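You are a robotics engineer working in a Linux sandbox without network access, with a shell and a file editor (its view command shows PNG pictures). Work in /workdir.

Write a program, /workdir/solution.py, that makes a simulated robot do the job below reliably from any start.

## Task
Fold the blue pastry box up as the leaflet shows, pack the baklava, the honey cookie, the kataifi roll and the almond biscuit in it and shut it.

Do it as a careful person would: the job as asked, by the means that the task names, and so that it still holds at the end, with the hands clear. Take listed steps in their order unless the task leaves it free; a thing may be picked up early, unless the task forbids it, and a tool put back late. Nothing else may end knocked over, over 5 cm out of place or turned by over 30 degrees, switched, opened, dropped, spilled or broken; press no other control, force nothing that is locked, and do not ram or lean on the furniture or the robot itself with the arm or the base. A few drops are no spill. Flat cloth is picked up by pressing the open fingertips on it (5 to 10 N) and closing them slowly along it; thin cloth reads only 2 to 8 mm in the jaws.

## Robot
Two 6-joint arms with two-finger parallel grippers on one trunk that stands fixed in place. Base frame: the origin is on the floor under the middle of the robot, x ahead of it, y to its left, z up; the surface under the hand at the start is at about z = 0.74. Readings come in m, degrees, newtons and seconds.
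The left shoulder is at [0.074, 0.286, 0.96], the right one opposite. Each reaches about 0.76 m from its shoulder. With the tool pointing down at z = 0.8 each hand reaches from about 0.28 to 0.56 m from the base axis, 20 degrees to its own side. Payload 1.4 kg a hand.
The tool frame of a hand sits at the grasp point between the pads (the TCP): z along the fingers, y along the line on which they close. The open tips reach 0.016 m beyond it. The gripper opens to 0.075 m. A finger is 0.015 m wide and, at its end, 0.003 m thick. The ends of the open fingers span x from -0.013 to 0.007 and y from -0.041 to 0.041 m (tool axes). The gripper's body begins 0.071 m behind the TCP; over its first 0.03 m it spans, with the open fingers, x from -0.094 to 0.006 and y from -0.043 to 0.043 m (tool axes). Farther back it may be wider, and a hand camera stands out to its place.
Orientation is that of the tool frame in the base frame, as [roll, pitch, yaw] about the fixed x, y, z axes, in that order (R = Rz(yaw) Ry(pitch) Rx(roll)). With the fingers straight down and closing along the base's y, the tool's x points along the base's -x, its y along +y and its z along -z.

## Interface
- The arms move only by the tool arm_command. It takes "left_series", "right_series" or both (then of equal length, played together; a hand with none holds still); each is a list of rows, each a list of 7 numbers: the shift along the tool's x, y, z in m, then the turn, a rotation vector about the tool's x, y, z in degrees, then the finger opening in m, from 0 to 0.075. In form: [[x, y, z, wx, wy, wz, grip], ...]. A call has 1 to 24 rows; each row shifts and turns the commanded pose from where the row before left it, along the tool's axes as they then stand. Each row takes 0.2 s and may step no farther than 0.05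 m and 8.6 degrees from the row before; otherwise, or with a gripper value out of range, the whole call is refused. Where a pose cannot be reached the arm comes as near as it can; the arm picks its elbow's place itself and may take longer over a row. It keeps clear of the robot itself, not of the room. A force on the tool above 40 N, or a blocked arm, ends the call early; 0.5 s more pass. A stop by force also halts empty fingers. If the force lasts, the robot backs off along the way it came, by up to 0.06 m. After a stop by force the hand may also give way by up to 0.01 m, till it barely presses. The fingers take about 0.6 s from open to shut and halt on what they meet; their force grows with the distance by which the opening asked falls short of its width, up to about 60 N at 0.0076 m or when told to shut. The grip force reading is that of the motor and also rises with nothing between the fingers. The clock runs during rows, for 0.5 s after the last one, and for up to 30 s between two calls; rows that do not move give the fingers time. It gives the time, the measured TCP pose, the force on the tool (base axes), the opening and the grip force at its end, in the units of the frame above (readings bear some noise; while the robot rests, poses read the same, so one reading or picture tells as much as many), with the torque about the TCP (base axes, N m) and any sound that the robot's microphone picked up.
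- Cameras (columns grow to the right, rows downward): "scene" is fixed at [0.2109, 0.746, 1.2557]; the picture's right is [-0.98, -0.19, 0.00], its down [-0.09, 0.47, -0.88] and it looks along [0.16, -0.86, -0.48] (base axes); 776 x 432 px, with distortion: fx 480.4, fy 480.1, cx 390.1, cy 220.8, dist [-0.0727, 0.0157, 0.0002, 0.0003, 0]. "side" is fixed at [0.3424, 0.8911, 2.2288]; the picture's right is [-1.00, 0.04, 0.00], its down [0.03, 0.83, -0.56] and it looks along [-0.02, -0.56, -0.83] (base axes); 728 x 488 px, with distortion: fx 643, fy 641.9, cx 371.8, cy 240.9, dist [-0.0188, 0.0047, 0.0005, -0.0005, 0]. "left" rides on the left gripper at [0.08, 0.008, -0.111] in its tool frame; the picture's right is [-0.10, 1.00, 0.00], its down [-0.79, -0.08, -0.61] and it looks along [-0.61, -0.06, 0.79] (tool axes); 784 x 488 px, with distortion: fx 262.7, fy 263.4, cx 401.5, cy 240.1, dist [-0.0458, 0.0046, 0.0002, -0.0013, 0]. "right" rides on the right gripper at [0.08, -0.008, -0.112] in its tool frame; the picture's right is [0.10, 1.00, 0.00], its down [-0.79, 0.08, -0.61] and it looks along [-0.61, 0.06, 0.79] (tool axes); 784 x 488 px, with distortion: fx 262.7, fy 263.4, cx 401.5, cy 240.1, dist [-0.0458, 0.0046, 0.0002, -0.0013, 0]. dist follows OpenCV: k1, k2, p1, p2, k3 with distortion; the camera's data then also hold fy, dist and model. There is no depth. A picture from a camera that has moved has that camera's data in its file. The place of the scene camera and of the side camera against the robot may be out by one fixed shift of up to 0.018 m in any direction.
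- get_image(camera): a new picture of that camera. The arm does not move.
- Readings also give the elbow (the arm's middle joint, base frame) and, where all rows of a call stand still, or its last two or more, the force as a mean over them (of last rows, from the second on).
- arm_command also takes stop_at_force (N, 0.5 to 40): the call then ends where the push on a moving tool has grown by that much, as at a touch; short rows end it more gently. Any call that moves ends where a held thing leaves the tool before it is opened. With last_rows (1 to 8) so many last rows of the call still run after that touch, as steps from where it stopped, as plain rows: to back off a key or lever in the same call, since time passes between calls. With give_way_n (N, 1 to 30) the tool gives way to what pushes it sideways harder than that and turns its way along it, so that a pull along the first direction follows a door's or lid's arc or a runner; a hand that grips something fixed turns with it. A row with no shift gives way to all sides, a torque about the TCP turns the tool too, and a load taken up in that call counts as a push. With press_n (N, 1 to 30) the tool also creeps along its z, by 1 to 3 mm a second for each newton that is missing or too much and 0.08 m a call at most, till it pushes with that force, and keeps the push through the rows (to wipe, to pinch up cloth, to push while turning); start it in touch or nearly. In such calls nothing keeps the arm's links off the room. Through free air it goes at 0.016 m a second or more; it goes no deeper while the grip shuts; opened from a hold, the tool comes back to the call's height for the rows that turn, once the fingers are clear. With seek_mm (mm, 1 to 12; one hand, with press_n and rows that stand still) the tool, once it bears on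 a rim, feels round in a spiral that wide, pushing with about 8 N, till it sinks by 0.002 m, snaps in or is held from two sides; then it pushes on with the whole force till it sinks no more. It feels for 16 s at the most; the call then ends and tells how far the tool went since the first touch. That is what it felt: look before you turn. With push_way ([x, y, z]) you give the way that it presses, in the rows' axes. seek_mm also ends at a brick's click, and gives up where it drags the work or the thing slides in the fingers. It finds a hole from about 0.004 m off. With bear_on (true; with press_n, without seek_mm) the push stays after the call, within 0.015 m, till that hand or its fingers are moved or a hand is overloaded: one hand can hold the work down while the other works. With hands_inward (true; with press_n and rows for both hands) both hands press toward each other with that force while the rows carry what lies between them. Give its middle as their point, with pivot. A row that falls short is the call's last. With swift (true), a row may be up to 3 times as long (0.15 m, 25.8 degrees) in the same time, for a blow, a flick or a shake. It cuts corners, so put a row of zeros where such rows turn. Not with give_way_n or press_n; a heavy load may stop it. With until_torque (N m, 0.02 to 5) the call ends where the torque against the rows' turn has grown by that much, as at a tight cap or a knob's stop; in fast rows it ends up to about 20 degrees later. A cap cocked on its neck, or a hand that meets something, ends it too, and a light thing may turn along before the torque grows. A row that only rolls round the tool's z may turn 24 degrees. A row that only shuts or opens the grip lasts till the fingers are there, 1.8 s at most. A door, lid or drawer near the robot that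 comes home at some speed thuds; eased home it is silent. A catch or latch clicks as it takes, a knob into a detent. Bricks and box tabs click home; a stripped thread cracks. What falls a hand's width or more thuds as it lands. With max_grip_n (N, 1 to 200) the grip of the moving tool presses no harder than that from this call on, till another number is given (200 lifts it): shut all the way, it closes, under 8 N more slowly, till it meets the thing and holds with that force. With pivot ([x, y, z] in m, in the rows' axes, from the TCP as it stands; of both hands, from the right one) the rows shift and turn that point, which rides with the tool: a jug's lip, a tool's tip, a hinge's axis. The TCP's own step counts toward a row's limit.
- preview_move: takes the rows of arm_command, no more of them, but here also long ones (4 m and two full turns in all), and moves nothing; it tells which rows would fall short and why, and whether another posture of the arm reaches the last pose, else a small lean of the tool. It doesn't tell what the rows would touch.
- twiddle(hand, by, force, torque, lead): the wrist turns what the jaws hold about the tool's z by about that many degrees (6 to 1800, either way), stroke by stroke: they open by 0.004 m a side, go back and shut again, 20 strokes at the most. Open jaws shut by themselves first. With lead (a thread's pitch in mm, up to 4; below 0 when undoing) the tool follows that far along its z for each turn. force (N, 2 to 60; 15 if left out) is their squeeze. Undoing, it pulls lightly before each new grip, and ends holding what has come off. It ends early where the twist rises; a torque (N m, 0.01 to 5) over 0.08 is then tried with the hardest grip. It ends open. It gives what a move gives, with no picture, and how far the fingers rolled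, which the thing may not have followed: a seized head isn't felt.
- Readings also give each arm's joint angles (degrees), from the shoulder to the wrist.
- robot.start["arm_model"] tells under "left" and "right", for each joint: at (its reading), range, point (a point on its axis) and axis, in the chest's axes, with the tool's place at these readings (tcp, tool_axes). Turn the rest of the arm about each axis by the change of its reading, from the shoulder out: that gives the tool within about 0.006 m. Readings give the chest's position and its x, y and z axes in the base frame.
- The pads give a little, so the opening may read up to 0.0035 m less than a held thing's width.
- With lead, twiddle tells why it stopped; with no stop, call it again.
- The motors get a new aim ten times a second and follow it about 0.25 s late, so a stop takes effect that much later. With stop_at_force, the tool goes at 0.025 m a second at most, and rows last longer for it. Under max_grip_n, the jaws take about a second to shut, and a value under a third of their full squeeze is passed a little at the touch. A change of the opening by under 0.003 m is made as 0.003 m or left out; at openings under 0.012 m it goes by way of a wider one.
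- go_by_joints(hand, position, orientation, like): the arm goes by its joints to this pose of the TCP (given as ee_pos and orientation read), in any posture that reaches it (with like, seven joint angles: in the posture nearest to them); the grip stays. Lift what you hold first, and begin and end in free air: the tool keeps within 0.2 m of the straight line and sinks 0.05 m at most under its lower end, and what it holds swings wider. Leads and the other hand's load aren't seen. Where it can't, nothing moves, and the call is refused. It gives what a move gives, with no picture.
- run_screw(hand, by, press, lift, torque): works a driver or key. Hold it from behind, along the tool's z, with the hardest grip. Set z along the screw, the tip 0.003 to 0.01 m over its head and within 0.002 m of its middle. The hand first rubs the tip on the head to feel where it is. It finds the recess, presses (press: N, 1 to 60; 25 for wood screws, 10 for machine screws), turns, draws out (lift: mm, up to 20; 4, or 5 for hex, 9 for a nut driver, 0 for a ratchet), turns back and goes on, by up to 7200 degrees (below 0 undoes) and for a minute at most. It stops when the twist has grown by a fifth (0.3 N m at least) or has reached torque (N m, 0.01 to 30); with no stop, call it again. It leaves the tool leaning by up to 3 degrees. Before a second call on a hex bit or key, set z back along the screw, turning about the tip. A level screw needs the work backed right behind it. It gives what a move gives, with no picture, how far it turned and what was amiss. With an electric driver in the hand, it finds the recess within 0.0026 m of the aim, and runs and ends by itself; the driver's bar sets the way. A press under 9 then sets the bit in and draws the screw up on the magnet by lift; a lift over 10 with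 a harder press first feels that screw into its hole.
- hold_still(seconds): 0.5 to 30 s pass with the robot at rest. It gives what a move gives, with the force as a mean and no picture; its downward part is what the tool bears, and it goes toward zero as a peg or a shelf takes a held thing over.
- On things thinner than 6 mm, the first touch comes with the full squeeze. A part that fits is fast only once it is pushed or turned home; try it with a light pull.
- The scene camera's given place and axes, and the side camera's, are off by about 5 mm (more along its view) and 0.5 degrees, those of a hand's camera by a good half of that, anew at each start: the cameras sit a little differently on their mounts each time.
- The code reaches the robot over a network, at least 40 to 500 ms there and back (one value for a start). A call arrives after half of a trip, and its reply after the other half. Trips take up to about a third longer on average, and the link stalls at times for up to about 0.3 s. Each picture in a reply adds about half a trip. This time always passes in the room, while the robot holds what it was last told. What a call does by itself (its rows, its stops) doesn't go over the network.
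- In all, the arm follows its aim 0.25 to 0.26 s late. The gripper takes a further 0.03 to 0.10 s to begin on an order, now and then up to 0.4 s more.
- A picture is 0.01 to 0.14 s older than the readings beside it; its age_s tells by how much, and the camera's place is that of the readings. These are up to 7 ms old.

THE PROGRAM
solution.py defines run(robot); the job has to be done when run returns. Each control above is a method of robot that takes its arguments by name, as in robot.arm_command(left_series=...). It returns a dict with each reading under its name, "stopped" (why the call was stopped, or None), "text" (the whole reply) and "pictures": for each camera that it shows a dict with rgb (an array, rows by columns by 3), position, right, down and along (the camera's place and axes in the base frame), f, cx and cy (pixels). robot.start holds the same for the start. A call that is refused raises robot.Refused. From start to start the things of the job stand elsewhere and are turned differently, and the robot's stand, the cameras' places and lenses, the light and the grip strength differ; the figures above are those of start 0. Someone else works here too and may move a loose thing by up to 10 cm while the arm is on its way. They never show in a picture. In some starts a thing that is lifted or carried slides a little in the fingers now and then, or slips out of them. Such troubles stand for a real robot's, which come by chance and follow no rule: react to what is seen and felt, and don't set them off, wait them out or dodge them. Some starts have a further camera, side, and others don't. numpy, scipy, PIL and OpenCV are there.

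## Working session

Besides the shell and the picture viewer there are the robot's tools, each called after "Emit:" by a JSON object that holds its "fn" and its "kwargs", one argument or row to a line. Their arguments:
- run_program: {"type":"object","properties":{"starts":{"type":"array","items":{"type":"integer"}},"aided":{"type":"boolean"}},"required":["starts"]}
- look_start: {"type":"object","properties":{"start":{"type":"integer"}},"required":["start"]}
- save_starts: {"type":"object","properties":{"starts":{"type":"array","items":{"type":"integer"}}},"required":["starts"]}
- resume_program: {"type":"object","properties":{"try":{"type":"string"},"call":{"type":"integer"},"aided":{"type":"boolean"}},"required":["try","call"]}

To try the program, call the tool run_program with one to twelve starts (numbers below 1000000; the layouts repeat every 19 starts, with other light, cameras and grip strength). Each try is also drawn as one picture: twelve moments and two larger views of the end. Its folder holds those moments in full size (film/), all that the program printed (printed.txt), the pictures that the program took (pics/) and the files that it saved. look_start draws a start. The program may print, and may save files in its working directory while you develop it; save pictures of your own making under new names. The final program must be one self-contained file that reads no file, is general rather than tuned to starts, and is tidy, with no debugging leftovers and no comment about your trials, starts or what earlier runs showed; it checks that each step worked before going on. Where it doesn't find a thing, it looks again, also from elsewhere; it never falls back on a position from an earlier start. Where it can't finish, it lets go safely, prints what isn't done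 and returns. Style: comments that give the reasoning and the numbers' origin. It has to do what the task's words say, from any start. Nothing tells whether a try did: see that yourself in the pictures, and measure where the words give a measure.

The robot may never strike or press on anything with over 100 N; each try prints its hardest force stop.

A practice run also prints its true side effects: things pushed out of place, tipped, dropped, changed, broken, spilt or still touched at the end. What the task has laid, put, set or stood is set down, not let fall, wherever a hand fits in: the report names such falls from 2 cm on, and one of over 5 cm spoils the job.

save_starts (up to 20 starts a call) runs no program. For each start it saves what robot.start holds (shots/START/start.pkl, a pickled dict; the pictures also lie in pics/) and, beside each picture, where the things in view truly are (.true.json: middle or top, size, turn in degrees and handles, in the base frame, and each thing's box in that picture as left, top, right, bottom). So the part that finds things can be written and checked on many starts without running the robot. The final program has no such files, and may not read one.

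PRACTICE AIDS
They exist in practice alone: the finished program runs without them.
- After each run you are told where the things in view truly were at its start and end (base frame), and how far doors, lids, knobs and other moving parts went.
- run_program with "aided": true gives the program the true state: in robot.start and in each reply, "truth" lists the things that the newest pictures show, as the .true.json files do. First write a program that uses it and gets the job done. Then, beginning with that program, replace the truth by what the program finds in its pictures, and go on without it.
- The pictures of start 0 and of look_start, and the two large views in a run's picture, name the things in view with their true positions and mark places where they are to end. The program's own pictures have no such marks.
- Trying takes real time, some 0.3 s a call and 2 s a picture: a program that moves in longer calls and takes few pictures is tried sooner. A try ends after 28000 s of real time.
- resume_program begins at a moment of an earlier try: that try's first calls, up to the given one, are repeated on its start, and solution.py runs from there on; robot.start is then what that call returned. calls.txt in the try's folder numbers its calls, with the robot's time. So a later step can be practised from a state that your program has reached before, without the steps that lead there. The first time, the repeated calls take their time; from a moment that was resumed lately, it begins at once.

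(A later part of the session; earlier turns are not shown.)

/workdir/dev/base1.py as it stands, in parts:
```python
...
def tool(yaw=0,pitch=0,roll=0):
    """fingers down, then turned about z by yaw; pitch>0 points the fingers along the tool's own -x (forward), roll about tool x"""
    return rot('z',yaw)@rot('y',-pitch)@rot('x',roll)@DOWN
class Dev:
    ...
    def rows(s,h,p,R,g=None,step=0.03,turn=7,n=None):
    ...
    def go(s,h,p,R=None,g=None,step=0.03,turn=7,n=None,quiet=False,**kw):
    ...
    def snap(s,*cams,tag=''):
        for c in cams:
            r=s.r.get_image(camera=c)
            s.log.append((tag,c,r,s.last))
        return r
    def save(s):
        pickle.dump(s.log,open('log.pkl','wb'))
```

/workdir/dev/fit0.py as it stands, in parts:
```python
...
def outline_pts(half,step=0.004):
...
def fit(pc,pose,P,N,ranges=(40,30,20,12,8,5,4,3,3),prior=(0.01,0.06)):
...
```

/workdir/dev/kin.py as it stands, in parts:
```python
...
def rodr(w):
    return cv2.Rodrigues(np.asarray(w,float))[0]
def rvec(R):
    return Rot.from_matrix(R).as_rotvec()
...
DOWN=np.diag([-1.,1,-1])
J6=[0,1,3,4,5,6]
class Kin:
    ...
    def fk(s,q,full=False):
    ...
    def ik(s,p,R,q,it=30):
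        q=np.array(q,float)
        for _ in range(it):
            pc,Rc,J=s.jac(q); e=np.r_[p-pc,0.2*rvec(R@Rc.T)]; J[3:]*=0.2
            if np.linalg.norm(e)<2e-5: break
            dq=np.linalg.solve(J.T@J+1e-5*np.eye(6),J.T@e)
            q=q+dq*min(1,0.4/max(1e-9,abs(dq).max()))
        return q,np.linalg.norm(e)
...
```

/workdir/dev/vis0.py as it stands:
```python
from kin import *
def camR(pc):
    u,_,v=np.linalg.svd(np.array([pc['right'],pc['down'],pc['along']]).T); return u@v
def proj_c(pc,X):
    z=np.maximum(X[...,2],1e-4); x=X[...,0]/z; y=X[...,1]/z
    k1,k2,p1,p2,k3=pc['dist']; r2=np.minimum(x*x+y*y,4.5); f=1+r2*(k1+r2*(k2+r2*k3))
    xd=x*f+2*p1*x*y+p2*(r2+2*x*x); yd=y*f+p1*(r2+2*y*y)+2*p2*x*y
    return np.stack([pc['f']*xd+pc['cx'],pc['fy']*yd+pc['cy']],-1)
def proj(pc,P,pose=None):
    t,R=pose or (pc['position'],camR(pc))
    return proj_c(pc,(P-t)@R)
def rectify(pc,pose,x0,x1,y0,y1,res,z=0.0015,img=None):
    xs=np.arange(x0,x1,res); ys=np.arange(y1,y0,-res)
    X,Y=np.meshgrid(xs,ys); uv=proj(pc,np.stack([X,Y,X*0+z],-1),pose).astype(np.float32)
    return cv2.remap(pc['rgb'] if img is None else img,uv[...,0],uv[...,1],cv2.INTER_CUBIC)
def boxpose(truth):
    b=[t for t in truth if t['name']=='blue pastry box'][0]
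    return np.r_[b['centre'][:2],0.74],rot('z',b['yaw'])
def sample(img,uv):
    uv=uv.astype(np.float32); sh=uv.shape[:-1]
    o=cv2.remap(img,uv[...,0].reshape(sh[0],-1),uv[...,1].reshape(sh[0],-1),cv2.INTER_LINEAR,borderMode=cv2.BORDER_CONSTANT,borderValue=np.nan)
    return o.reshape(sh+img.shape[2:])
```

View /workdir/v/a.png

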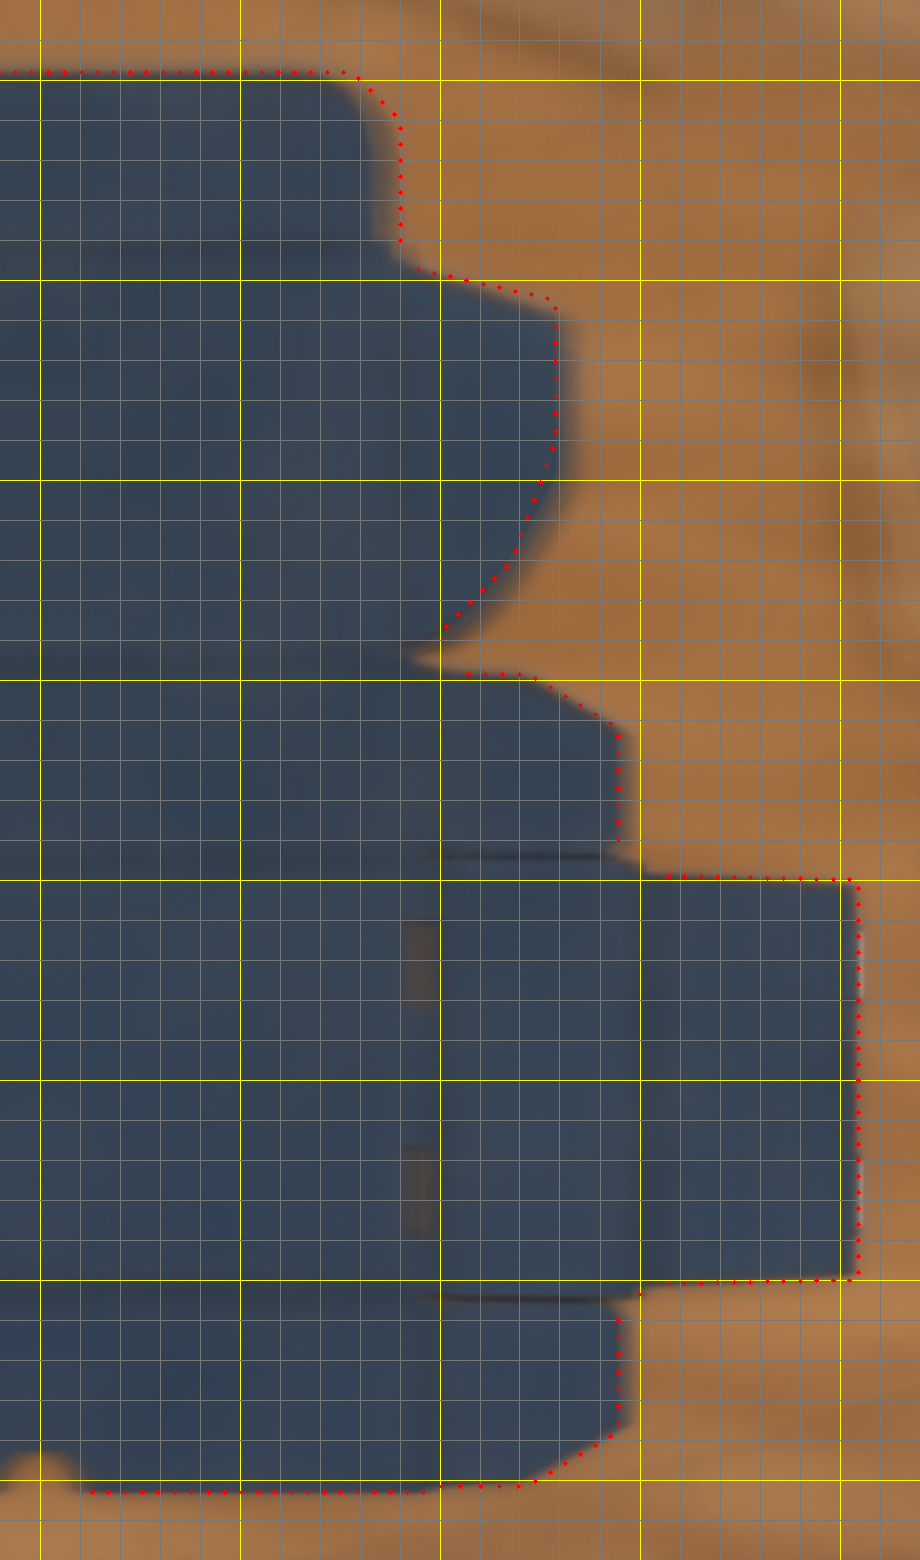

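```bash
cd /workdir/dev; cat > fit1.py <<'E'
from fit0 import *
from scipy.optimize import least_squares
HALF=[(0.011,-0.103),(0.096,-0.103),None,(0.100,-0.1015),(0.122,-0.1015),(0.146,-0.087),(0.146,-0.058),None,(0.155,-0.051),(0.2045,-0.050),(0.2045,0.05),(0.155,0.051),None,(0.146,0.058),(0.146,0.087),(0.122,0.1015),(0.105,0.1015),None,(0.1,0.1085),(0.112,0.116),(0.122,0.128),(0.129,0.141),(0.132,0.156),(0.132,0.191),(0.0925,0.204),None,(0.086,0.21),(0.086,0.235),(0.082,0.245),(0.072,0.252),(0,0.252)]
D=[]
for run in ['003_start18','003_start5']:
  for tag,h,r,l in [x for x in pickle.load(open(f'../runs/{run}/log.pkl','rb')) if x[0]=='cal']:
    pc=r['pictures'][h]; b,Rb=boxpose(r['truth'])
    D.append([pc,(Rb.T@(pc['position']-b),Rb.T@camR(pc))])
for it in range(5):
    P,N,I=outline_pts(HALF,0.003); acc=[[] for _ in P]; meds=[]
    for d in D:
        pc,pose=d[:2]
        p2,ok,res,cov=fit(pc,pose,P,N,prior=(0.02,0.1))
        d[2:]=[p2,ok.sum()>180 and np.median(abs(res))<0.8]
        if d[3]:
            meds.append(np.median(abs(res)))
            uv=proj(pc,P,p2); T=np.cross([0,0,1.],N); tu=proj(pc,P+T*1e-3,p2)-uv; n=np.c_[tu[:,1],-tu[:,0]]; n/=np.linalg.norm(n,axis=1)[:,None]
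            sc=abs(((proj(pc,P+N*1e-3,p2)-uv)*n).sum(1))
            for i,r_ in zip(np.nonzero(ok)[0],res):
                if sc[i]>0.5: acc[i].append(-r_/sc[i]*1e-3)
    off=np.array([np.median(a) if len(a)>3 else np.nan for a in acc])
    Q=P[:,:2]+N[:,:2]*off[:,None]; Q[:,0]=abs(Q[:,0])
    idx=[i for i,a in enumerate(HALF) if a is not None]; x0=np.array([HALF[i] for i in idx]).ravel()
    def res(x):
        V={i:x[2*k:2*k+2] for k,i in enumerate(idx)}; o=[]
        for q,i in zip(Q,I):
            if np.isnan(q[0]): continue
            d=V[i+1]-V[i]; o.append((d[0]*(q-V[i])[1]-d[1]*(q-V[i])[0])/np.linalg.norm(d))
        return np.r_[o,0.15*(x-x0)]
    x=least_squares(res,x0,loss='soft_l1',f_scale=3e-4).x
    for k,i in enumerate(idx): HALF[i]=tuple(float(v) for v in np.round(x[2*k:2*k+2],4))
    print(len(meds),np.mean(meds),np.nanstd(off))
print(HALF)
A=0;Wt=0
for pc,_,p2,g in D:
    if not g: continue
    im=rectify(pc,p2,-0.22,0.22,-0.12,0.27,0.00025).astype(np.float32)
    m=((im.max(-1)>60)&(np.ptp(im,axis=-1)>20)).astype(np.uint8)
    bad=cv2.dilate(cv2.morphologyEx(1-m,cv2.MORPH_OPEN,np.ones((15,15))),np.ones((15,15)))
    A=A+im*(1-bad[...,None]);Wt=Wt+(1.-bad)
A=(A+A[:,::-1])/(Wt+Wt[:,::-1]+1e-6)[...,None]
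np.save('mean.npy',A)
b=A[...,2]
from scipy.signal import find_peaks
for name,prof,ax in [('u@v=0',b[1040:1120].mean(0),0),('u@v=.028',b[950:990].mean(0),0),('u@v=-.08',b[1380:1420].mean(0),0),('u@v=.16',b[400:460].mean(0),0),('v',b[:,980:1180].mean(1),1)]:
    pk,pr=find_peaks(-prof,prominence=1.5)
    print(name,[round(-0.22+p*0.00025 if ax==0 else 0.27-p*0.00025,4) for p in pk if ax==1 or p>880])
im=((A-40)*2.5).clip(0,255).astype(np.uint8).copy()
for p in P: cv2.circle(im,(int((p[0]+0.22)/0.00025),int((0.27-p[1])/0.00025)),2,(255,0,0),-1)
cv2.imwrite('../v/a.png',im[:,840:,::-1])
E
python3 fit1.py
```

```text
79 0.29681220122279167 0.0005997907666836361
80 0.1607589196033275 0.00027596753971558853
81 0.1251701055960839 0.00020997055867560764
81 0.10226608107425744 0.00018733614169618294
81 0.09098879242005128 0.00018039515742191898
[(0.011, -0.1031), (0.096, -0.1031), None, (0.1, -0.1016), (0.1223, -0.1001), (0.1474, -0.0858), (0.1473, -0.058), None, (0.155, -0.0512), (0.2041, -0.048), (0.2041, 0.0485), (0.155, 0.0515), None, (0.1472, 0.058), (0.1474, 0.0862), (0.1224, 0.1004), (0.105, 0.1015), None, (0.1008, 0.1073), (0.1115, 0.1148), (0.1212, 0.1268), (0.1303, 0.1424), (0.1339, 0.1509), (0.1337, 0.1888), (0.0923, 0.2034), None, (0.088, 0.21), (0.0876, 0.2348), (0.082, 0.2458), (0.0709, 0.2522), (0.0, 0.2523)]
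u@v=0 [np.float64(0.0188), np.float64(0.0575), np.float64(0.08), np.float64(0.1002), np.float64(0.1105), np.float64(0.1182), np.float64(0.1252), np.float64(0.1332), np.float64(0.1408), np.float64(0.154), np.float64(0.168), np.float64(0.1758), np.float64(0.203)]
u@v=.028 [np.float64(0.0033), np.float64(0.0335), np.float64(0.097), np.float64(0.1102), np.float64(0.1262), np.float64(0.154), np.float64(0.168), np.float64(0.1758), np.float64(0.1838), np.float64(0.191), np.float64(0.1978), np.float64(0.2033)]
u@v=-.08 [np.float64(0.0345), np.float64(0.098), np.float64(0.1135), np.float64(0.1218), np.float64(0.129), np.float64(0.1368), np.float64(0.147), np.float64(0.182)]
u@v=.16 [np.float64(0.0038), np.float64(0.019), np.float64(0.0267), np.float64(0.0343), np.float64(0.042), np.float64(0.0645), np.float64(0.0803), np.float64(0.0918), np.float64(0.1332), np.float64(0.1978)]
v [np.float64(0.2513), np.float64(0.207), np.float64(0.103), np.float64(0.0535), np.float64(-0.0535), np.float64(-0.103), np.float64(-0.1052)]
```

View /workdir/v/a.png

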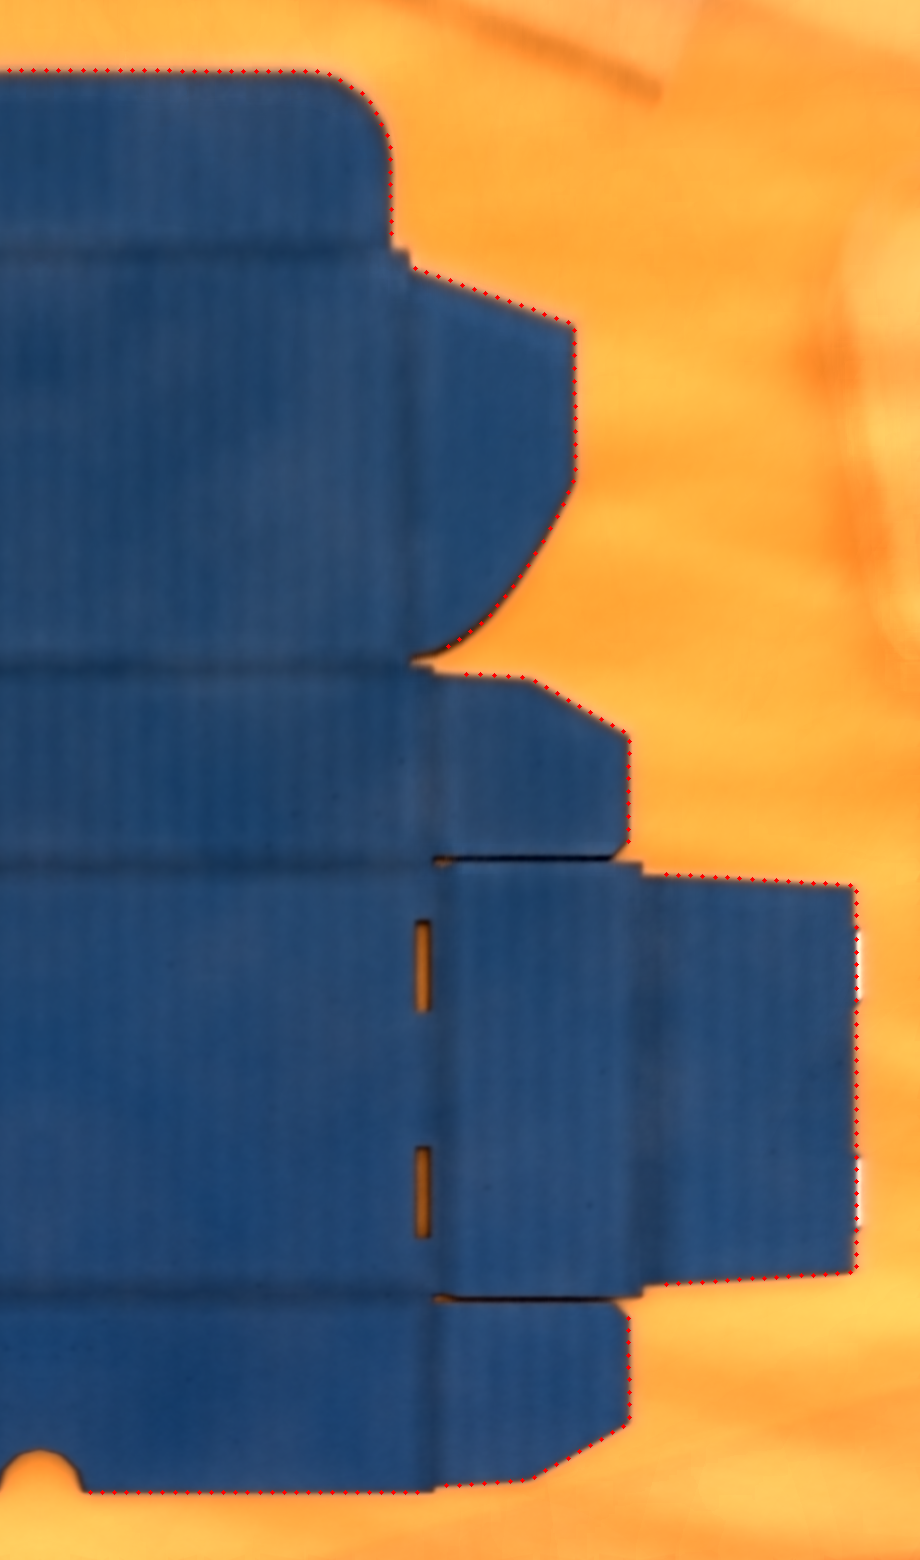

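```bash
cd /workdir/dev; cat > cal0.py <<'E'
from fit0 import *
HALF=[(0.011, -0.1031), (0.096, -0.1031), None, (0.1, -0.1016), (0.1223, -0.1001), (0.1474, -0.0858), (0.1473, -0.058), None, (0.155, -0.0512), (0.2041, -0.048), (0.2041, 0.0485), (0.155, 0.0515), None, (0.1472, 0.058), (0.1474, 0.0862), (0.1224, 0.1004), (0.105, 0.1015), None, (0.1008, 0.1073), (0.1115, 0.1148), (0.1212, 0.1268), (0.1303, 0.1424), (0.1339, 0.1509), (0.1337, 0.1888), (0.0923, 0.2034), None, (0.088, 0.21), (0.0876, 0.2348), (0.082, 0.2458), (0.0709, 0.2522), (0.0, 0.2523)]
P,N,I=outline_pts(HALF,0.003)
if __name__=='__main__':
  D=[]
  for run in ['003_start18','003_start5']:
    prev=None
    for tag,h,r,l in pickle.load(open(f'../runs/{run}/log.pkl','rb')):
      if tag=='move':
          cmd=l; pl=prev; prev=r; continue
      pc=r['pictures'][h]; b,Rb=boxpose(r['truth'])
      pose=(Rb.T@(pc['position']-b),Rb.T@camR(pc))
      p2,ok,res,cov=fit(pc,pose,P,N,prior=(0.02,0.1))
      if ok.sum()<180 or np.median(abs(res))>0.3: continue
      t,R=b+Rb@p2[0],Rb@p2[1]
      pm=np.array(l[h+'_ee_pos']);Rm=Rot.from_euler('xyz',l[h+'_orientation'],degrees=True).as_matrix()
      Rd=R@camR(pc).T; pt=t+Rd@(pm-pc['position'])
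      D.append(dict(run=run,h=h,q=np.array(l[h+'_joint angles'])[J6],t=t,R=R,pm=pm,Rm=Rm,cmd=cmd,ct=pc['position'],cR=camR(pc),qprev=np.array((pl or l)[h+'_joint angles'])[J6],F=l[h+'_contact_force'],T=l[h+'_ft_torque']))
      if run=='003_start18': print(h[0],D[-1]['q'],'dp',np.round((pt-pm)*1e3,1),'dR',np.round(np.degrees(rvec(Rd)),1),'tool dp',np.round(Rm.T@(pt-pm)*1e3,1),np.round(Rm.T@np.degrees(rvec(Rd)),1))
  pickle.dump(D,open('cal.pkl','wb'))
E
python3 cal0.py
```

```text
r [ 46.2  44.5  70.2  50.1 112.8  43.1] dp [-0.6  2.7  1.4] dR [-1.3 -1.1  2.1] tool dp [-0.2  2.5 -1.8] [ 0.3 -1.3 -2.3]
r [28.7 35.5 99.6  9.9 69.1 15.1] dp [-1.6  1.9  0.6] dR [-1.4 -2.1  1.6] tool dp [0.7 2.4 0.2] [ 0.8 -0.4 -2.9]
r [36.5 57.2 51.1 61.4 71.  59. ] dp [ 1.3  0.  -0.6] dR [-0.8 -2.   2.1] tool dp [-1.3  0.3  0.5] [ 0.5 -1.4 -2.7]
r [15.2 41.1 92.8 59.4 63.1 -8.4] dp [ 3.3  1.7 -0.7] dR [-0.5 -2.3  2.7] tool dp [-3.8  0.2  0.2] [ 1.8 -0.5 -3.1]
r [45.1 54.9 61.2 64.9 87.3 27.4] dp [ 1.1  3.2 -0.4] dR [-0.4 -1.6  2.7] tool dp [-2.   2.7  0.4] [ 1.  -1.4 -2.7]
r [ 20.9  29.   98.4  52.6  64.6 -76.2] dp [1.2 1.2 1.4] dR [-0.7 -1.9  2.5] tool dp [-1.5 -1.2 -0.9] [ 0.6  1.2 -2.9]
r [ 34.4  35.   90.2  44.3 124.1  39.7] dp [1.1 4.5 2. ] dR [-1.5 -0.5  1.9] tool dp [-1.7  3.8 -2.8] [ 0.4 -1.4 -2. ]
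r [ 34.8  46.6  81.1  32.4  97.7 -31.7] dp [-2.2  3.8  1.7] dR [-1.2 -1.3  2.3] tool dp [-3.   3.  -2.1] [ 1.1 -0.1 -2.6]
r [ 52.6  51.5  68.6  46.2 119.6 -51. ] dp [-3.5  2.8  1. ] dR [-1.2 -1.   2. ] tool dp [-2.9  1.9 -3. ] [ 1.3  0.2 -2.2]
r [ 27.7  50.4  72.   60.2 117.5  40.2] dp [1.8 7.  1. ] dR [-1.2 -0.2  2.4] tool dp [-1.   6.3 -3.6] [ 0.5 -1.4 -2.3]
r [ 28.8  38.9 101.2  18.1  91.8 -62.9] dp [-1.7  3.9  2.2] dR [-1.3 -1.3  2.2] tool dp [-4.2  0.8 -2. ] [ 0.9  0.5 -2.7]
r [ 43.9  56.9  55.1  74.1 114.4 -26.3] dp [0.7 5.2 0.7] dR [-0.6 -0.8  2.4] tool dp [-4.7  0.5 -2.4] [ 1.6 -0.4 -2. ]
r [ 31.   28.2 101.2  35.3 105.  -17.9] dp [-0.6  4.9  2.4] dR [-1.5 -1.   2.4] tool dp [-3.6  2.9 -2.9] [ 1.3 -0.5 -2.7]
r [49.  33.8 92.7 19.6 84.8 11.8] dp [-1.2 -0.5  1. ] dR [-1.1 -2.3  1.4] tool dp [ 0.5  0.7 -1.4] [ 1.1 -0.7 -2.6]
r [19.7 43.8 89.3 59.9 81.  23.5] dp [ 4.   2.9 -0.1] dR [-0.6 -1.8  2.8] tool dp [-3.7  3.2 -0.8] [ 1.2 -1.7 -2.7]
r [ 35.8  51.4  69.7  53.1 109.8  27.5] dp [-0.1  5.2  0.5] dR [-1.3 -0.8  2.5] tool dp [-0.8  4.9 -1.7] [ 0.8 -1.3 -2.5]
r [25.5 51.  70.1 71.7 77.3 10.8] dp [ 2.4  4.  -1. ] dR [-0.4 -2.1  2.9] tool dp [-3.5  3.2  0.7] [ 1.7 -1.4 -2.8]
r [42.9 40.3 88.1 21.6 87.5 20.5] dp [-0.9 -0.1 -0.1] dR [-1.3 -1.8  1.7] tool dp [ 0.8  0.2 -0.3] [ 0.9 -0.6 -2.6]
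l [ 34.3  29.3 106.8  17.1  97.6 -70. ] dp [-6.6 -9.2  7.1] dR [-3.7 -2.6  1.7] tool dp [-10.7  -0.8  -7.9] [-3.4 -1.9 -2.7]
l [ 33.9  49.1  75.2  42.7 101.7 -15.1] dp [-1.6 -9.9  1.4] dR [-3.7 -3.1  1.8] tool dp [-6.6 -7.3 -2.3] [-0.2 -4.2 -3. ]
l [44.2 57.9 48.7 67.5 80.7 28.5] dp [ 0.4 -8.1 -3.4] dR [-3.5 -2.2  2.3] tool dp [-2.6 -6.9  4.8] [ 2.8 -3.5 -1.7]
l [ 41.9  26.6 129.5 -10.7 102.8  60.5] dp [-3.1 -3.8 11.4] dR [-4.2 -2.2  1. ] tool dp [ -0.9  -7.2 -10.1] [ 3.8 -1.3 -2.7]
l [ 54.   64.2  47.2  61.8 113.6 -14.3] dp [ -4.2 -11.6  -6.3] dR [-4.5 -1.5  2.4] tool dp [ -8.9 -10.3   2.4] [ 0.3 -3.3 -4.1]
l [ 58.2  59.4  58.5  45.   98.7 -41.2] dp [ -5.7 -13.3  -2. ] dR [-4.  -0.8  2. ] tool dp [-13.7  -4.5   2.5] [-1.7 -3.1 -2.9]
l [ 38.4  53.7  64.2  70.1 101.   60.5] dp [-0.9 -7.  -4.8] dR [-3.8 -3.2  2.6] tool dp [ 3.8 -7.1  3. ] [ 4.4 -0.9 -3.4]
l [ 41.9  52.1  72.5  61.7 118.1  40.8] dp [-1.7 -6.5 -5.3] dR [-4.2 -3.   2.9] tool dp [ 2.2 -8.1  1.6] [ 3.1 -1.4 -4.8]
l [ 45.8  59.3  67.6  44.6 123.2 -45.3] dp [-5.8 -8.4 -5.4] dR [-4.2 -2.6  2.1] tool dp [-8.9 -7.3 -0.8] [-1.5 -2.5 -4.5]
l [ 30.4  38.9 100.6   7.3  81.2  36.5] dp [-1.4 -2.7  9.9] dR [-3.2 -2.7  1.1] tool dp [-1.9 -6.7 -7.6] [ 2.9 -3.  -1. ]
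l [ 41.5  36.7  92.1  27.4  70.1 -11. ] dp [ -1.  -10.8   5.7] dR [-3.2 -1.9  1.8] tool dp [-9.8 -7.4  0.5] [-0.4 -4.  -0.8]
l [ 36.4  53.3  57.2  72.8 104.4 -25.8] dp [ -4.7 -12.1  -7. ] dR [-3.7 -3.3  2.5] tool dp [ -9.4 -10.7   3.5] [-0.7 -4.2 -3.6]
l [ 59.2  47.5  72.6  48.6 113.8 -26.2] dp [ -7.7 -15.4  -4.2] dR [-4.6 -1.   2. ] tool dp [-14.3 -10.4  -0.4] [-0.5 -3.3 -3.8]
l [ 47.1  26.5 125.1  -1.1 100.7 -18.7] dp [ -5.  -13.5   7.8] dR [-4.2 -1.9  1.1] tool dp [-12.8  -8.3  -5.9] [-0.6 -4.  -2.5]
l [32.  47.8 69.2 42.5 65.7 14.1] dp [-0.3 -6.3  4.2] dR [-3.1 -2.5  1.4] tool dp [-2.7 -7.  -0.3] [ 1.7 -3.8 -0. ]
l [45.3 61.5 49.8 61.7 85.8 29.1] dp [-0.2 -7.8 -2.9] dR [-3.8 -1.9  2.1] tool dp [-1.8 -7.2  4. ] [ 3.  -3.1 -2. ]
l [ 48.1  41.1  94.7  10.3  92.1 -14.2] dp [ -3.3 -10.5   8.1] dR [-3.9 -1.6  1.3] tool dp [-11.1  -6.8  -3.9] [-0.6 -3.9 -2. ]
l [ 38.3  45.2  75.3  64.  106.2  43.8] dp [-1.6 -8.5 -4.1] dR [-3.9 -3.   2.5] tool dp [ 2.7 -9.   1.5] [ 3.8 -1.8 -3.6]
l [41.  42.6 77.8 57.  92.5 41.2] dp [ 0.8 -7.3 -2.3] dR [-3.7 -2.5  2.6] tool dp [-0.6 -7.3  2.4] [ 3.5 -2.5 -2.8]
l [ 28.2  42.6  76.6  46.6  87.7 -34.6] dp [ -1.6 -10.    3.8] dR [-3.1 -3.2  1.8] tool dp [-9.  -5.6 -2.5] [-1.9 -4.  -1.9]
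```

```bash
cd /workdir/dev; cat > cal1.py <<'E'
from kin import *
from scipy.optimize import least_squares
D=pickle.load(open('cal.pkl','rb'))
st=pickle.load(open('../shots/0/start.pkl','rb'))
K={h:Kin(st,h) for h in ('left','right')}
def grav(k,q):
    p,R,P,A=k.fk(q,True)
    coms=[(P[1]+P[2])/2,(P[2]+P[3])/2,(P[3]+P[4])/2,P[5],p+R@[-0.04,0,-0.1]]; m=[1.24,0.85,0.46,0.35,0.55]
    tau=np.zeros(6)
    for j in range(1,6):
        for i in range(j-1,5): tau[j]+=A[j]@np.cross(coms[i]-P[j],[0,0,-9.81*m[i]])
    return tau
for d in D:
    k=K[d['h']]; q=np.radians(d['q']); d['tau']=grav(k,q)
    qc,_=k.ik(*d['cmd'],q); d['lag']=qc-q
    p,R,P,A=k.fk(q,True); c=d['ct']
    Jm=np.vstack([np.cross(A,c-P).T,A.T]); d['J']=Jm
    d['e']=np.r_[d['t']-c,rvec(d['R']@d['cR'].T)]
    # all-link twists
    cols=[]
    Rl=np.eye(3); frames=[(np.eye(3),P[0])]
    for i in range(6):
        Rl=Rl@rodr(k.ax[i]*(q[i]-k.q0[i])); frames.append((Rl,P[min(i+1,5)] if i<5 else c))
    frames[-1]=(d['cR'],c)
    d['L']=[np.block([[F,np.cross(F.T,c-o).T],[np.zeros((3,3)),F]]) for F,o in frames]
def design(d,parts):
    M=[];S=[]
    if 'off' in parts: M.append(d['J']);S+=[0.05]*6
    if 'grav' in parts: M.append(d['J']*d['tau']);S+=[0.02]*6
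    if 'sgn' in parts: M.append(d['J']*np.tanh(d['tau']/0.05));S+=[0.02]*6
    if 'scale' in parts: M.append(d['J']*(np.radians(d['q'])-np.radians([40,45,80,45,90,0])));S+=[0.03]*6
    if 'lag' in parts: M.append(d['J']*d['lag']);S+=[1]*6
    if 'dir' in parts: M.append(d['J']*np.sign(d['q']-d['qprev']));S+=[0.01]*6
    if 'base' in parts: M.append(d['L'][0]);S+=[0.01]*3+[0.03]*3
    if 'cam' in parts: M.append(d['L'][6]);S+=[0.01]*3+[0.03]*3
    if 'links' in parts:
        for i in range(1,6): M.append(d['L'][i]);S+=[0.005]*3+[0.03]*3
    return np.hstack(M),np.array(S)
w=np.array([1/0.0005]*3+[1/0.003]*3)
if __name__=='__main__':
 for parts in [['off','cam'],['off','cam','base'],['off','cam','grav'],['off','cam','base','grav'],['off','cam','base','grav','dir'],['off','cam','base','grav','scale'],['off','cam','base','links'],['off','cam','base','links','grav'],['off','cam','base','links','grav','dir','scale']]:
  print(parts)
  for run in ['003_start18','003_start5']:
    for h in ('right','left'):
        G=[d for d in D if d['run']==run and d['h']==h]
        A=[design(d,parts)[0]*w[:,None] for d in G]; S=design(G[0],parts)[1]; E=[d['e']*w for d in G]
        def solve(idx):
            a=np.vstack([A[i] for i in idx]);e=np.concatenate([E[i] for i in idx])
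            return np.linalg.solve(a.T@a+np.diag(1/S**2),a.T@e)
        loo=np.array([(E[i]-A[i]@solve([j for j in range(len(G)) if j!=i]))/w for i in range(len(G))])
        x=solve(range(len(G)))
        print('   ',run[-2:],h[0],len(G),'loo mm',np.round(loo[:,:3].std(0)*1e3,1),'deg',np.round(np.degrees(loo[:,3:].std(0)),2), np.round(x*1e3).astype(int) if len(x)<=30 and 'base' in parts and 'grav' in parts else '')
E
python3 cal1.py
```

```text
['off', 'cam']
    18 r 18 loo mm [0.6 1.8 0.6] deg [0.17 0.27 0.15] 
    18 l 20 loo mm [2.7 4.  2.9] deg [0.44 0.57 0.31] 
    t5 r 21 loo mm [1.5 3.  1.8] deg [0.33 0.45 0.21] 
    t5 l 22 loo mm [2.  3.4 3.1] deg [0.83 0.85 0.31] 
['off', 'cam', 'base']
    18 r 18 loo mm [0.8 1.5 0.7] deg [0.14 0.27 0.17] 
    18 l 20 loo mm [0.9 1.3 0.6] deg [0.19 0.16 0.18] 
    t5 r 21 loo mm [0.5 1.3 0.7] deg [0.15 0.21 0.16] 
    t5 l 22 loo mm [1.9 2.1 3.6] deg [0.7  0.79 0.18] 
['off', 'cam', 'grav']
    18 r 18 loo mm [0.8 1.5 0.6] deg [0.12 0.18 0.15] 
    18 l 20 loo mm [2.  3.6 1.7] deg [0.87 0.46 0.33] 
    t5 r 21 loo mm [1.1 2.9 1.6] deg [0.49 0.27 0.22] 
    t5 l 22 loo mm [1.9 3.1 3.5] deg [0.91 0.87 0.31] 
['off', 'cam', 'base', 'grav']
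    18 r 18 loo mm [0.9 1.3 0.6] deg [0.15 0.21 0.15] [ 10 -41   8  -4  18 -18   0   2   1  10  14  11   3   1  -8  -2  -5   4   1   2  -2  -2   8 -13]
    18 l 20 loo mm [0.7 1.2 0.5] deg [0.14 0.16 0.18] [-15 -21   5 -77 -35  11   0   2   0  12  18   9 -21  -1  -2   8 -18   5   1   3   4   2   7 -10]
    t5 r 21 loo mm [0.4 1.1 0.5] deg [0.09 0.12 0.15] [ -2 -14  11  52 -30  -1   0   2   1  15  12   7  19  -3  -6  -9 -17  -1   4   1  -3 -10   0   8]
    t5 l 22 loo mm [1.8 2.4 3.8] deg [0.7  0.81 0.22] [  -4   71 -100  -69   -1   -4    0   -5   27   -1   18    1  -12   -1    8   -7  -16    2   -1    0   -1   -1   19  -16]
['off', 'cam', 'base', 'grav', 'dir']
    18 r 18 loo mm [0.7 1.  0.5] deg [0.11 0.19 0.16] [ 10 -20   1  -7  15 -23   0   1   1   9  14   6  -3  -1  -1   0   0  -1   1  -1  -5  -5  -6   4   1   3  -2  -3   4  -8]
    18 l 20 loo mm [0.6 0.8 0.5] deg [0.11 0.15 0.11] [-14 -14  -5 -75 -35  14   0   2   1  11   8   1  -3   0   0  -1  -1  -1 -22   0  -1  12 -14   5   2   4   4   1   6  -8]
    t5 r 21 loo mm [0.4 0.6 0.4] deg [0.08 0.11 0.1 ] [ -2 -13   9  53 -29   1   0   2   0  15   8   5  -3  -1  -1   0   0   0  17  -3  -5 -10 -15  -1   4   1  -3  -9   1   7]
    t5 l 22 loo mm [1.7 2.2 3.8] deg [0.71 0.81 0.23] [ -5  65 -92 -72  -2  -6   0  -5  26   1  -1  -6  -2  -2  -2   0  -4  -2 -12  -1   9  -2 -11   2  -2   1  -2  -2  20 -17]
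['off', 'cam', 'base', 'grav', 'scale']
    18 r 18 loo mm [0.8 0.8 0.5] deg [0.11 0.19 0.16] [  8 -20   1  -3  15 -23   0   1  -1   5  -1   1 -19  -7  -4  -6  -6  -1   0  -1  -6  -7  -3   3   2   3  -3  -3   4  -9]
    18 l 20 loo mm [0.5 1.  0.5] deg [0.12 0.14 0.2 ] [-15 -27   5 -72 -34  18   0   3  -2   6  -2   0 -16 -12  -4  -7  -9  -1 -23   0  -2  10 -14   5   2   4   3   1   3  -5]
    t5 r 21 loo mm [0.4 0.8 0.5] deg [0.08 0.12 0.15] [ -4 -26  31  52 -30   5   0   3  -5  14   3   0 -13 -19  -8  -3  -3   0  17  -3  -7 -12 -14  -1   4   2  -4 -10   3   4]
    t5 l 22 loo mm [1.9 2.  3.8] deg [0.71 0.81 0.27] [  -4 -300   94   -1    2    8    0   30  -22   -3   -3   -8   -8 -165  -22  -41  -12   -1  -10   -3  -18  -12  -14    1    0    2   -3   -1   10   -7]
['off', 'cam', 'base', 'links']
    18 r 18 loo mm [0.8 0.8 0.4] deg [0.15 0.27 0.12] 
    18 l 20 loo mm [0.7 1.1 0.5] deg [0.15 0.17 0.21] 
    t5 r 21 loo mm [0.4 0.9 0.6] deg [0.14 0.24 0.16] 
    t5 l 22 loo mm [1.8 2.5 3.9] deg [0.72 0.8  0.25] 
['off', 'cam', 'base', 'links', 'grav']
    18 r 18 loo mm [0.8 0.8 0.5] deg [0.1  0.19 0.12] 
    18 l 20 loo mm [0.7 1.1 0.4] deg [0.13 0.15 0.2 ] 
    t5 r 21 loo mm [0.4 0.9 0.5] deg [0.09 0.13 0.15] 
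    t5 l 22 loo mm [1.7 2.6 3.9] deg [0.73 0.87 0.3 ] 
['off', 'cam', 'base', 'links', 'grav', 'dir', 'scale']
    18 r 18 loo mm [0.7 0.8 0.5] deg [0.09 0.19 0.13] 
    18 l 20 loo mm [0.6 0.6 0.4] deg [0.13 0.15 0.1 ] 
    t5 r 21 loo mm [0.4 0.5 0.4] deg [0.09 0.11 0.08] 
    t5 l 22 loo mm [1.6 2.  3.8] deg [0.75 0.85 0.22] 
```

```bash
cd /workdir/dev; cat > lag0.py <<'E'
from cal1 import *
for run in ['003_start18','003_start5']:
  for h in ('right','left'):
    G=[d for d in D if d['run']==run and d['h']==h and abs(d['lag']).max()<0.05]
    print(run,h)
    for j in range(6):
        A=np.array([[np.sign(d['q'][j]-d['qprev'][j]),1,d['tau'][j]] for d in G]); y=np.degrees([d['lag'][j] for d in G])
        x=np.linalg.lstsq(A,y,rcond=None)[0]
        print('  ',j,np.round(x,2),'res',np.round((y-A@x).std(),2), np.round(y*A[:,0],1) if run=='003_start18' and h=='right' else '', 'tau',np.round(A[:,2].mean(),1))
E
python3 lag0.py; python3 - <<'E'
import pickle
L=pickle.load(open('/workdir/runs/003_start5/log.pkl','rb'))
M=[x for x in L if x[0]=='move']
print([l for l in M[-5][2]['text'].split('\n') if not l.startswith(('right','chest'))])
E
```

```text
003_start18 right
   0 [0.2  0.07 0.  ] res 0.19 [ 0.3  0.   0.2  0.2  0.4  0.1  0.3 -0.1  0.2  0.3 -0.2  0.5  0.4  0.4 -0.   0.1 -0.1  0.5] tau 0.0
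   1 [ 0.8  -1.42  0.17] res 0.54 [ 1.2 -0.4  0.9  1.1  1.5  1.2  0.7  1.   1.1  1.3  0.9  1.6  1.1  0.7  0.6  1.3 -0.8  0.8] tau 9.4
   2 [ 0.52 -0.74  0.13] res 0.7 [ 0.8  0.4  0.4 -0.7  2.   1.1  0.6  0.9  1.2  0.8  0.7  1.4  0.7  0.4  0.2 -1.1 -0.1 -0.2] tau 4.3
   3 [ 0.03  0.3  -0.7 ] res 0.54 [-0.3  0.5  0.3 -0.7  1.1 -0.  -0.5 -0.6  0.9 -0.4  0.4  1.2  0.3  0.4  0.  -0.7 -0.1  0.6] tau 0.3
   4 [ 0.29  0.03 -0.66] res 0.31 [ 0.5  0.3 -0.7  0.4  0.3  0.1  0.5  0.4  0.6  0.4  0.4  0.8  0.6  0.  -0.1  0.3  0.1  0.7] tau -0.0
   5 [ 0.5   0.08 -5.87] res 0.16 [0.5 0.3 0.4 0.6 0.8 0.4 0.7 0.5 0.7 0.5 0.4 0.8 0.3 0.5 0.6 0.5 0.1 0.6] tau 0.0
003_start18 left
   0 [ 0.2  -0.05  0.  ] res 0.1  tau 0.0
   1 [ 0.8   0.16 -0.02] res 0.38  tau 9.6
   2 [ 0.34  2.91 -0.7 ] res 0.6  tau 4.4
   3 [ 0.5   0.07 -0.32] res 0.33  tau 0.4
   4 [ 0.27 -0.15 -0.59] res 0.36  tau -0.1
   5 [ 0.48 -0.02 -3.3 ] res 0.14  tau 0.0
003_start5 right
   0 [0.26 0.03 0.  ] res 0.09  tau 0.0
   1 [ 0.63 -0.08  0.02] res 0.46  tau 8.7
   2 [ 0.3   3.24 -0.79] res 0.68  tau 4.2
   3 [ 0.33  0.14 -0.5 ] res 0.49  tau 0.2
   4 [ 0.28  0.   -0.96] res 0.19  tau -0.0
   5 [ 0.38  0.13 -5.15] res 0.17  tau -0.0
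003_start5 left
   0 [0.21 0.04 0.  ] res 0.2  tau 0.0
   1 [ 0.79 -0.45  0.05] res 0.28  tau 9.8
   2 [ 0.44  2.87 -0.67] res 0.54  tau 4.5
   3 [ 0.33 -0.06  0.39] res 0.4  tau 0.4
   4 [ 0.32  0.07 -0.09] res 0.21  tau 0.0
   5 [  0.45  -0.04 -10.8 ] res 0.17  tau -0.0
['clock: 127.0', 'left_ee_pos: [0.4462, 0.0244, 0.8177]', 'left_orientation: [-178.3, -6.0, 94.9]', 'left_contact_force: [2.5, -1.7, -0.7]', 'left_ft_torque: [0.03, 0.01, -0.03]', 'left_gripper_width: 0.075', 'left_gripper_force: 0.0', 'left_joint angles: [40.3, 76.0, 0.0, 21.4, 88.1, 93.0, -44.5]', 'left_elbow: [0.2709, 0.1211, 1.0238]', 'left hand out of reach, approached as far as the arm can: row 3 (row 3: joint 4 at its end (1 is at the shoulder); short by 0.004 m and 4.0 degrees)', "left joints allow a turn about the tool's z of: [70.0, 0.0]"]
```

```bash
cd /workdir/dev; cat > e3.py <<'E'
def run(robot):
    d=Dev(robot); out=[]
    rng=np.random.default_rng(1)
    d.go('left',[0.32,0.33,0.98],DOWN,quiet=True); d.go('right',[0.32,-0.33,0.98],DOWN,quiet=True)
    for h,sg in (('right',-1),('left',1)):
        k=d.kin[h]
        for p,R in (([0.36,sg*0.2,0.87],tool(-sg*30,10)),([0.42,sg*0.0,0.86],tool(-sg*70,15,sg*20))):
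            d.go(h,p,R,quiet=True); q0=d.ok(h,p,R)[1]; qc=q0.copy()
            for i in range(24):
                qn=q0+np.radians(rng.uniform(-4,4,6)) if i%3==0 else qc+np.radians(rng.uniform(-1.5,1.5,6))
                n=int(rng.integers(3,6)); rows=[]
                for t in range(1,n+1):
                    pp,RR=k.fk(qc+(qn-qc)*t/n); rows+=d.rows(h,pp,RR,n=1); d.cmd[h]=(pp,RR)
                d.last=robot.arm_command(**{h+'_series':rows}); qc=qn
                r2=robot.hold_still(seconds=1.5) if i%4==0 else None
                out.append((h,qc,d.last,r2))
        d.go(h,[0.34,sg*0.2,0.95],tool(-sg*20),quiet=True)
        d.go(h,[0.32,sg*0.33,0.98],DOWN,quiet=True)
    pickle.dump(out,open('fr.pkl','wb'))
    # pictures of the left gripper with the right camera
    d.go('right',[0.36,-0.16,0.90],tool(75,45),quiet=True)
    for g in (0.075,0.0):
      for yaw in (0,-45,-90,-135,45):
        d.go('left',[0.36,0.1,0.93],tool(yaw),quiet=True,g=g)
        d.go('left',[0.36,-0.02,0.90],tool(yaw),quiet=True,g=g) if yaw in (0,) else d.go('left',[0.36,0.02,0.90],tool(yaw),quiet=True,g=g)
        d.snap('right','left',tag='grip')
    d.save()
E
cat kin.py base1.py e3.py > ../solution.py
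```

```text
(no output)
```

Emit:
{"fn": "run_program", "kwargs": {
  "starts": [18]
}}

```text
start 18: the program ran to its end; ended at 245 s after 170 calls; force stops 0; side effects: none; picture: runs/004_start18/film.png
truly, at the start (base frame, m): blue pastry box middle [0.408, -0.043, 0.741], turned -97.0 degrees; baklava middle [0.404, 0.317, 0.759], turned -5.0 degrees; blue pastry box inside top [0.412, -0.043, 0.742], turned -97.0 degrees; honey cookie middle [0.416, 0.392, 0.759], turned -12.0 degrees; kataifi roll middle [0.54, -0.393, 0.759], turned -2.0 degrees; almond biscuit middle [0.536, -0.318, 0.759], turned 5.0 degrees; blue pastry box right front ear middle [0.316, -0.153, 0.741], turned to -0.0 degrees (shut 90.0, open 0.0); blue pastry box right outer wall middle [0.392, -0.168, 0.741], turned to 0.0 degrees (shut 90.0, open 0.0); blue pastry box front wall middle [0.331, -0.033, 0.741], turned to 0.0 degrees (shut 90.0, open 0.0); blue pastry box right wall top middle [0.388, -0.195, 0.741], turned to 0.0 degrees (shut 90.0, open 0.0); blue pastry box left front ear middle [0.348, 0.088, 0.741], turned to -0.0 degrees (shut 90.0, open 0.0); blue pastry box right inner wall middle [0.385, -0.221, 0.741], turned to 0.0 degrees (shut 90.0, open 0.0); blue pastry box right back ear middle [0.469, -0.173, 0.741], turned to 0.0 degrees (shut 90.0, open 0.0); blue pastry box left outer wall middle [0.424, 0.082, 0.741], turned to 0.0 degrees (shut 90.0, open 0.0); blue pastry box left wall top middle [0.428, 0.109, 0.741], turned to 0.0 degrees (shut 90.0, open 0.0); blue pastry box back wall middle [0.486, -0.053, 0.741], turned to -0.0 degrees (shut 90.0, open 0.0)
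truly, at the end (base frame, m): blue pastry box middle [0.408, -0.043, 0.741], turned -97.0 degrees; baklava middle [0.404, 0.317, 0.759], turned -5.0 degrees; blue pastry box inside top [0.412, -0.043, 0.742], turned -97.0 degrees; honey cookie middle [0.416, 0.392, 0.759], turned -12.0 degrees; kataifi roll middle [0.54, -0.393, 0.759], turned -2.0 degrees; almond biscuit middle [0.536, -0.318, 0.759], turned 5.0 degrees; blue pastry box right outer wall middle [0.392, -0.168, 0.741], turned to 0.0 degrees (shut 90.0, open 0.0); blue pastry box right wall top middle [0.388, -0.195, 0.741], turned to 0.0 degrees (shut 90.0, open 0.0); blue pastry box right front ear middle [0.316, -0.153, 0.741], turned to -0.0 degrees (shut 90.0, open 0.0); blue pastry box front wall middle [0.331, -0.033, 0.741], turned to 0.0 degrees (shut 90.0, open 0.0); blue pastry box right inner wall middle [0.385, -0.221, 0.741], turned to 0.0 degrees (shut 90.0, open 0.0); blue pastry box left front ear middle [0.348, 0.088, 0.741], turned to -0.0 degrees (shut 90.0, open 0.0); blue pastry box left outer wall middle [0.424, 0.082, 0.741], turned to 0.0 degrees (shut 90.0, open 0.0); blue pastry box right back ear middle [0.469, -0.173, 0.741], turned to 0.0 degrees (shut 90.0, open 0.0); blue pastry box left wall top middle [0.428, 0.109, 0.741], turned to 0.0 degrees (shut 90.0, open 0.0); blue pastry box left inner wall middle [0.431, 0.136, 0.741], turned to 0.0 degrees (shut 90.0, open 0.0)
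truly, parts that move: blue pastry box right front ear turns from 90 (shut) to 0 (open) degrees: -0 at the start, -0 to -0 on the way, -0 at the end; blue pastry box right outer wall turns from 90 (shut) to 0 (open) degrees: 0 at the start, 0 to 0 on the way, 0 at the end; blue pastry box front wall turns from 90 (shut) to 0 (open) degrees: 0 at the start, 0 to 0 on the way, 0 at the end; blue pastry box right wall top turns from 90 (shut) to 0 (open) degrees: 0 at the start, 0 to 0 on the way, 0 at the end; blue pastry box left front ear turns from 90 (shut) to 0 (open) degrees: -0 at the start, -0 to -0 on the way, -0 at the end; blue pastry box right inner wall turns from 90 (shut) to 0 (open) degrees: 0 at the start, 0 to 0 on the way, 0 at the end; blue pastry box right back ear turns from 90 (shut) to 0 (open) degrees: 0 at the start, 0 to 0 on the way, 0 at the end; blue pastry box left outer wall turns from 90 (shut) to 0 (open) degrees: 0 at the start, 0 to 0 on the way, 0 at the end
UNREACHABLE left [0.36 0.1  0.93] [  27.0546   22.5906   88.7916   68.6193   90.0015 -287.9515]
UNREACHABLE left [0.36 0.02 0.9 ] [  36.9633   33.3115   79.6505   67.0393   90.0011 -278.0427]
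```

```bash
cd /workdir/dev; cat > fr1.py <<'E'
from cal1 import *
F=pickle.load(open('../runs/004_start18/fr.pkl','rb'))
def qm(h,r):
    k=K[h]; q=np.radians(np.array(r[h+'_joint angles'])[J6]); return q
import PIL.Image
W=np.full((1000,1500,3),255,np.uint8)
for a,h in enumerate(('right','left')):
    G=[f for f in F if f[0]==h]
    qc=np.degrees([f[1] for f in G]); m=np.degrees([qm(h,f[2]) for f in G])
    lag=qc-m; dm=np.diff(m,axis=0); lag=lag[1:]
    cr=np.array([np.degrees(qm(h,f[3])-qm(h,f[2])) for f in G if f[3]]); print('creep',abs(cr).max(0))
    for j in range(6):
        up=lag[dm[:,j]>0.15,j]; dn=lag[dm[:,j]<-0.15,j]; z=lag[abs(dm[:,j])<0.15,j]
        print(h,j,'up',np.round([up.mean(),up.std()],2),'dn',np.round([dn.mean(),dn.std()],2),'stuck',len(z),np.round([z.min(),z.max()],2))
        ox,oy=250*j+125,250+500*a
        cv2.line(W,(ox-120,oy),(ox+120,oy),(0,0,0));cv2.line(W,(ox,oy-240),(ox,oy+240),(0,0,0))
        for i in range(len(dm)):
            if i!=23: cv2.circle(W,(int(ox+dm[i,j]*18),int(oy-lag[i,j]*130)),3,(255,0,0) if i<23 else (0,0,255),-1)
cv2.imwrite('../v/a.png',W)
L=[x for x in pickle.load(open('../runs/004_start18/log.pkl','rb')) if x[0]=='grip' and x[1]=='right']
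ims=[x[2]['pictures']['right']['rgb'] for x in L]
cv2.imwrite('../v/b.png',np.vstack([np.hstack([cv2.resize(i,None,fx=0.5,fy=0.5) for i in ims[k:k+5]]) for k in (0,5)])[...,::-1])
E
python3 fr1.py
```

```text
creep [0.1 0.2 0.1 0.  0.  0.1]
right 0 up [0.15 0.16] dn [-0.24  0.14] stuck 7 [-0.23  0.16]
right 1 up [0.55 0.28] dn [-0.77  0.19] stuck 16 [-0.42  0.63]
right 2 up [0.39 0.19] dn [-0.42  0.23] stuck 11 [-0.79  0.84]
right 3 up [0.27 0.18] dn [-0.35  0.32] stuck 10 [-0.79  0.33]
right 4 up [0.32 0.22] dn [-0.34  0.19] stuck 10 [-0.39  0.42]
right 5 up [0.29 0.17] dn [-0.43  0.22] stuck 9 [-0.62 -0.04]
creep [0.1 0.2 0.1 0.1 0.1 0.2]
left 0 up [0.2  0.09] dn [-0.27  0.11] stuck 6 [-0.12  0.11]
left 1 up [0.35 0.31] dn [-0.84  0.28] stuck 24 [-0.78  0.58]
left 2 up [0.55 0.21] dn [-0.27  0.38] stuck 10 [-0.34  0.47]
left 3 up [0.45 0.21] dn [-0.67  0.22] stuck 11 [-0.86  0.25]
left 4 up [0.38 0.15] dn [-0.49  0.18] stuck 15 [-0.44  0.47]
left 5 up [0.29 0.14] dn [-0.34  0.23] stuck 10 [-0.28  0.23]
```

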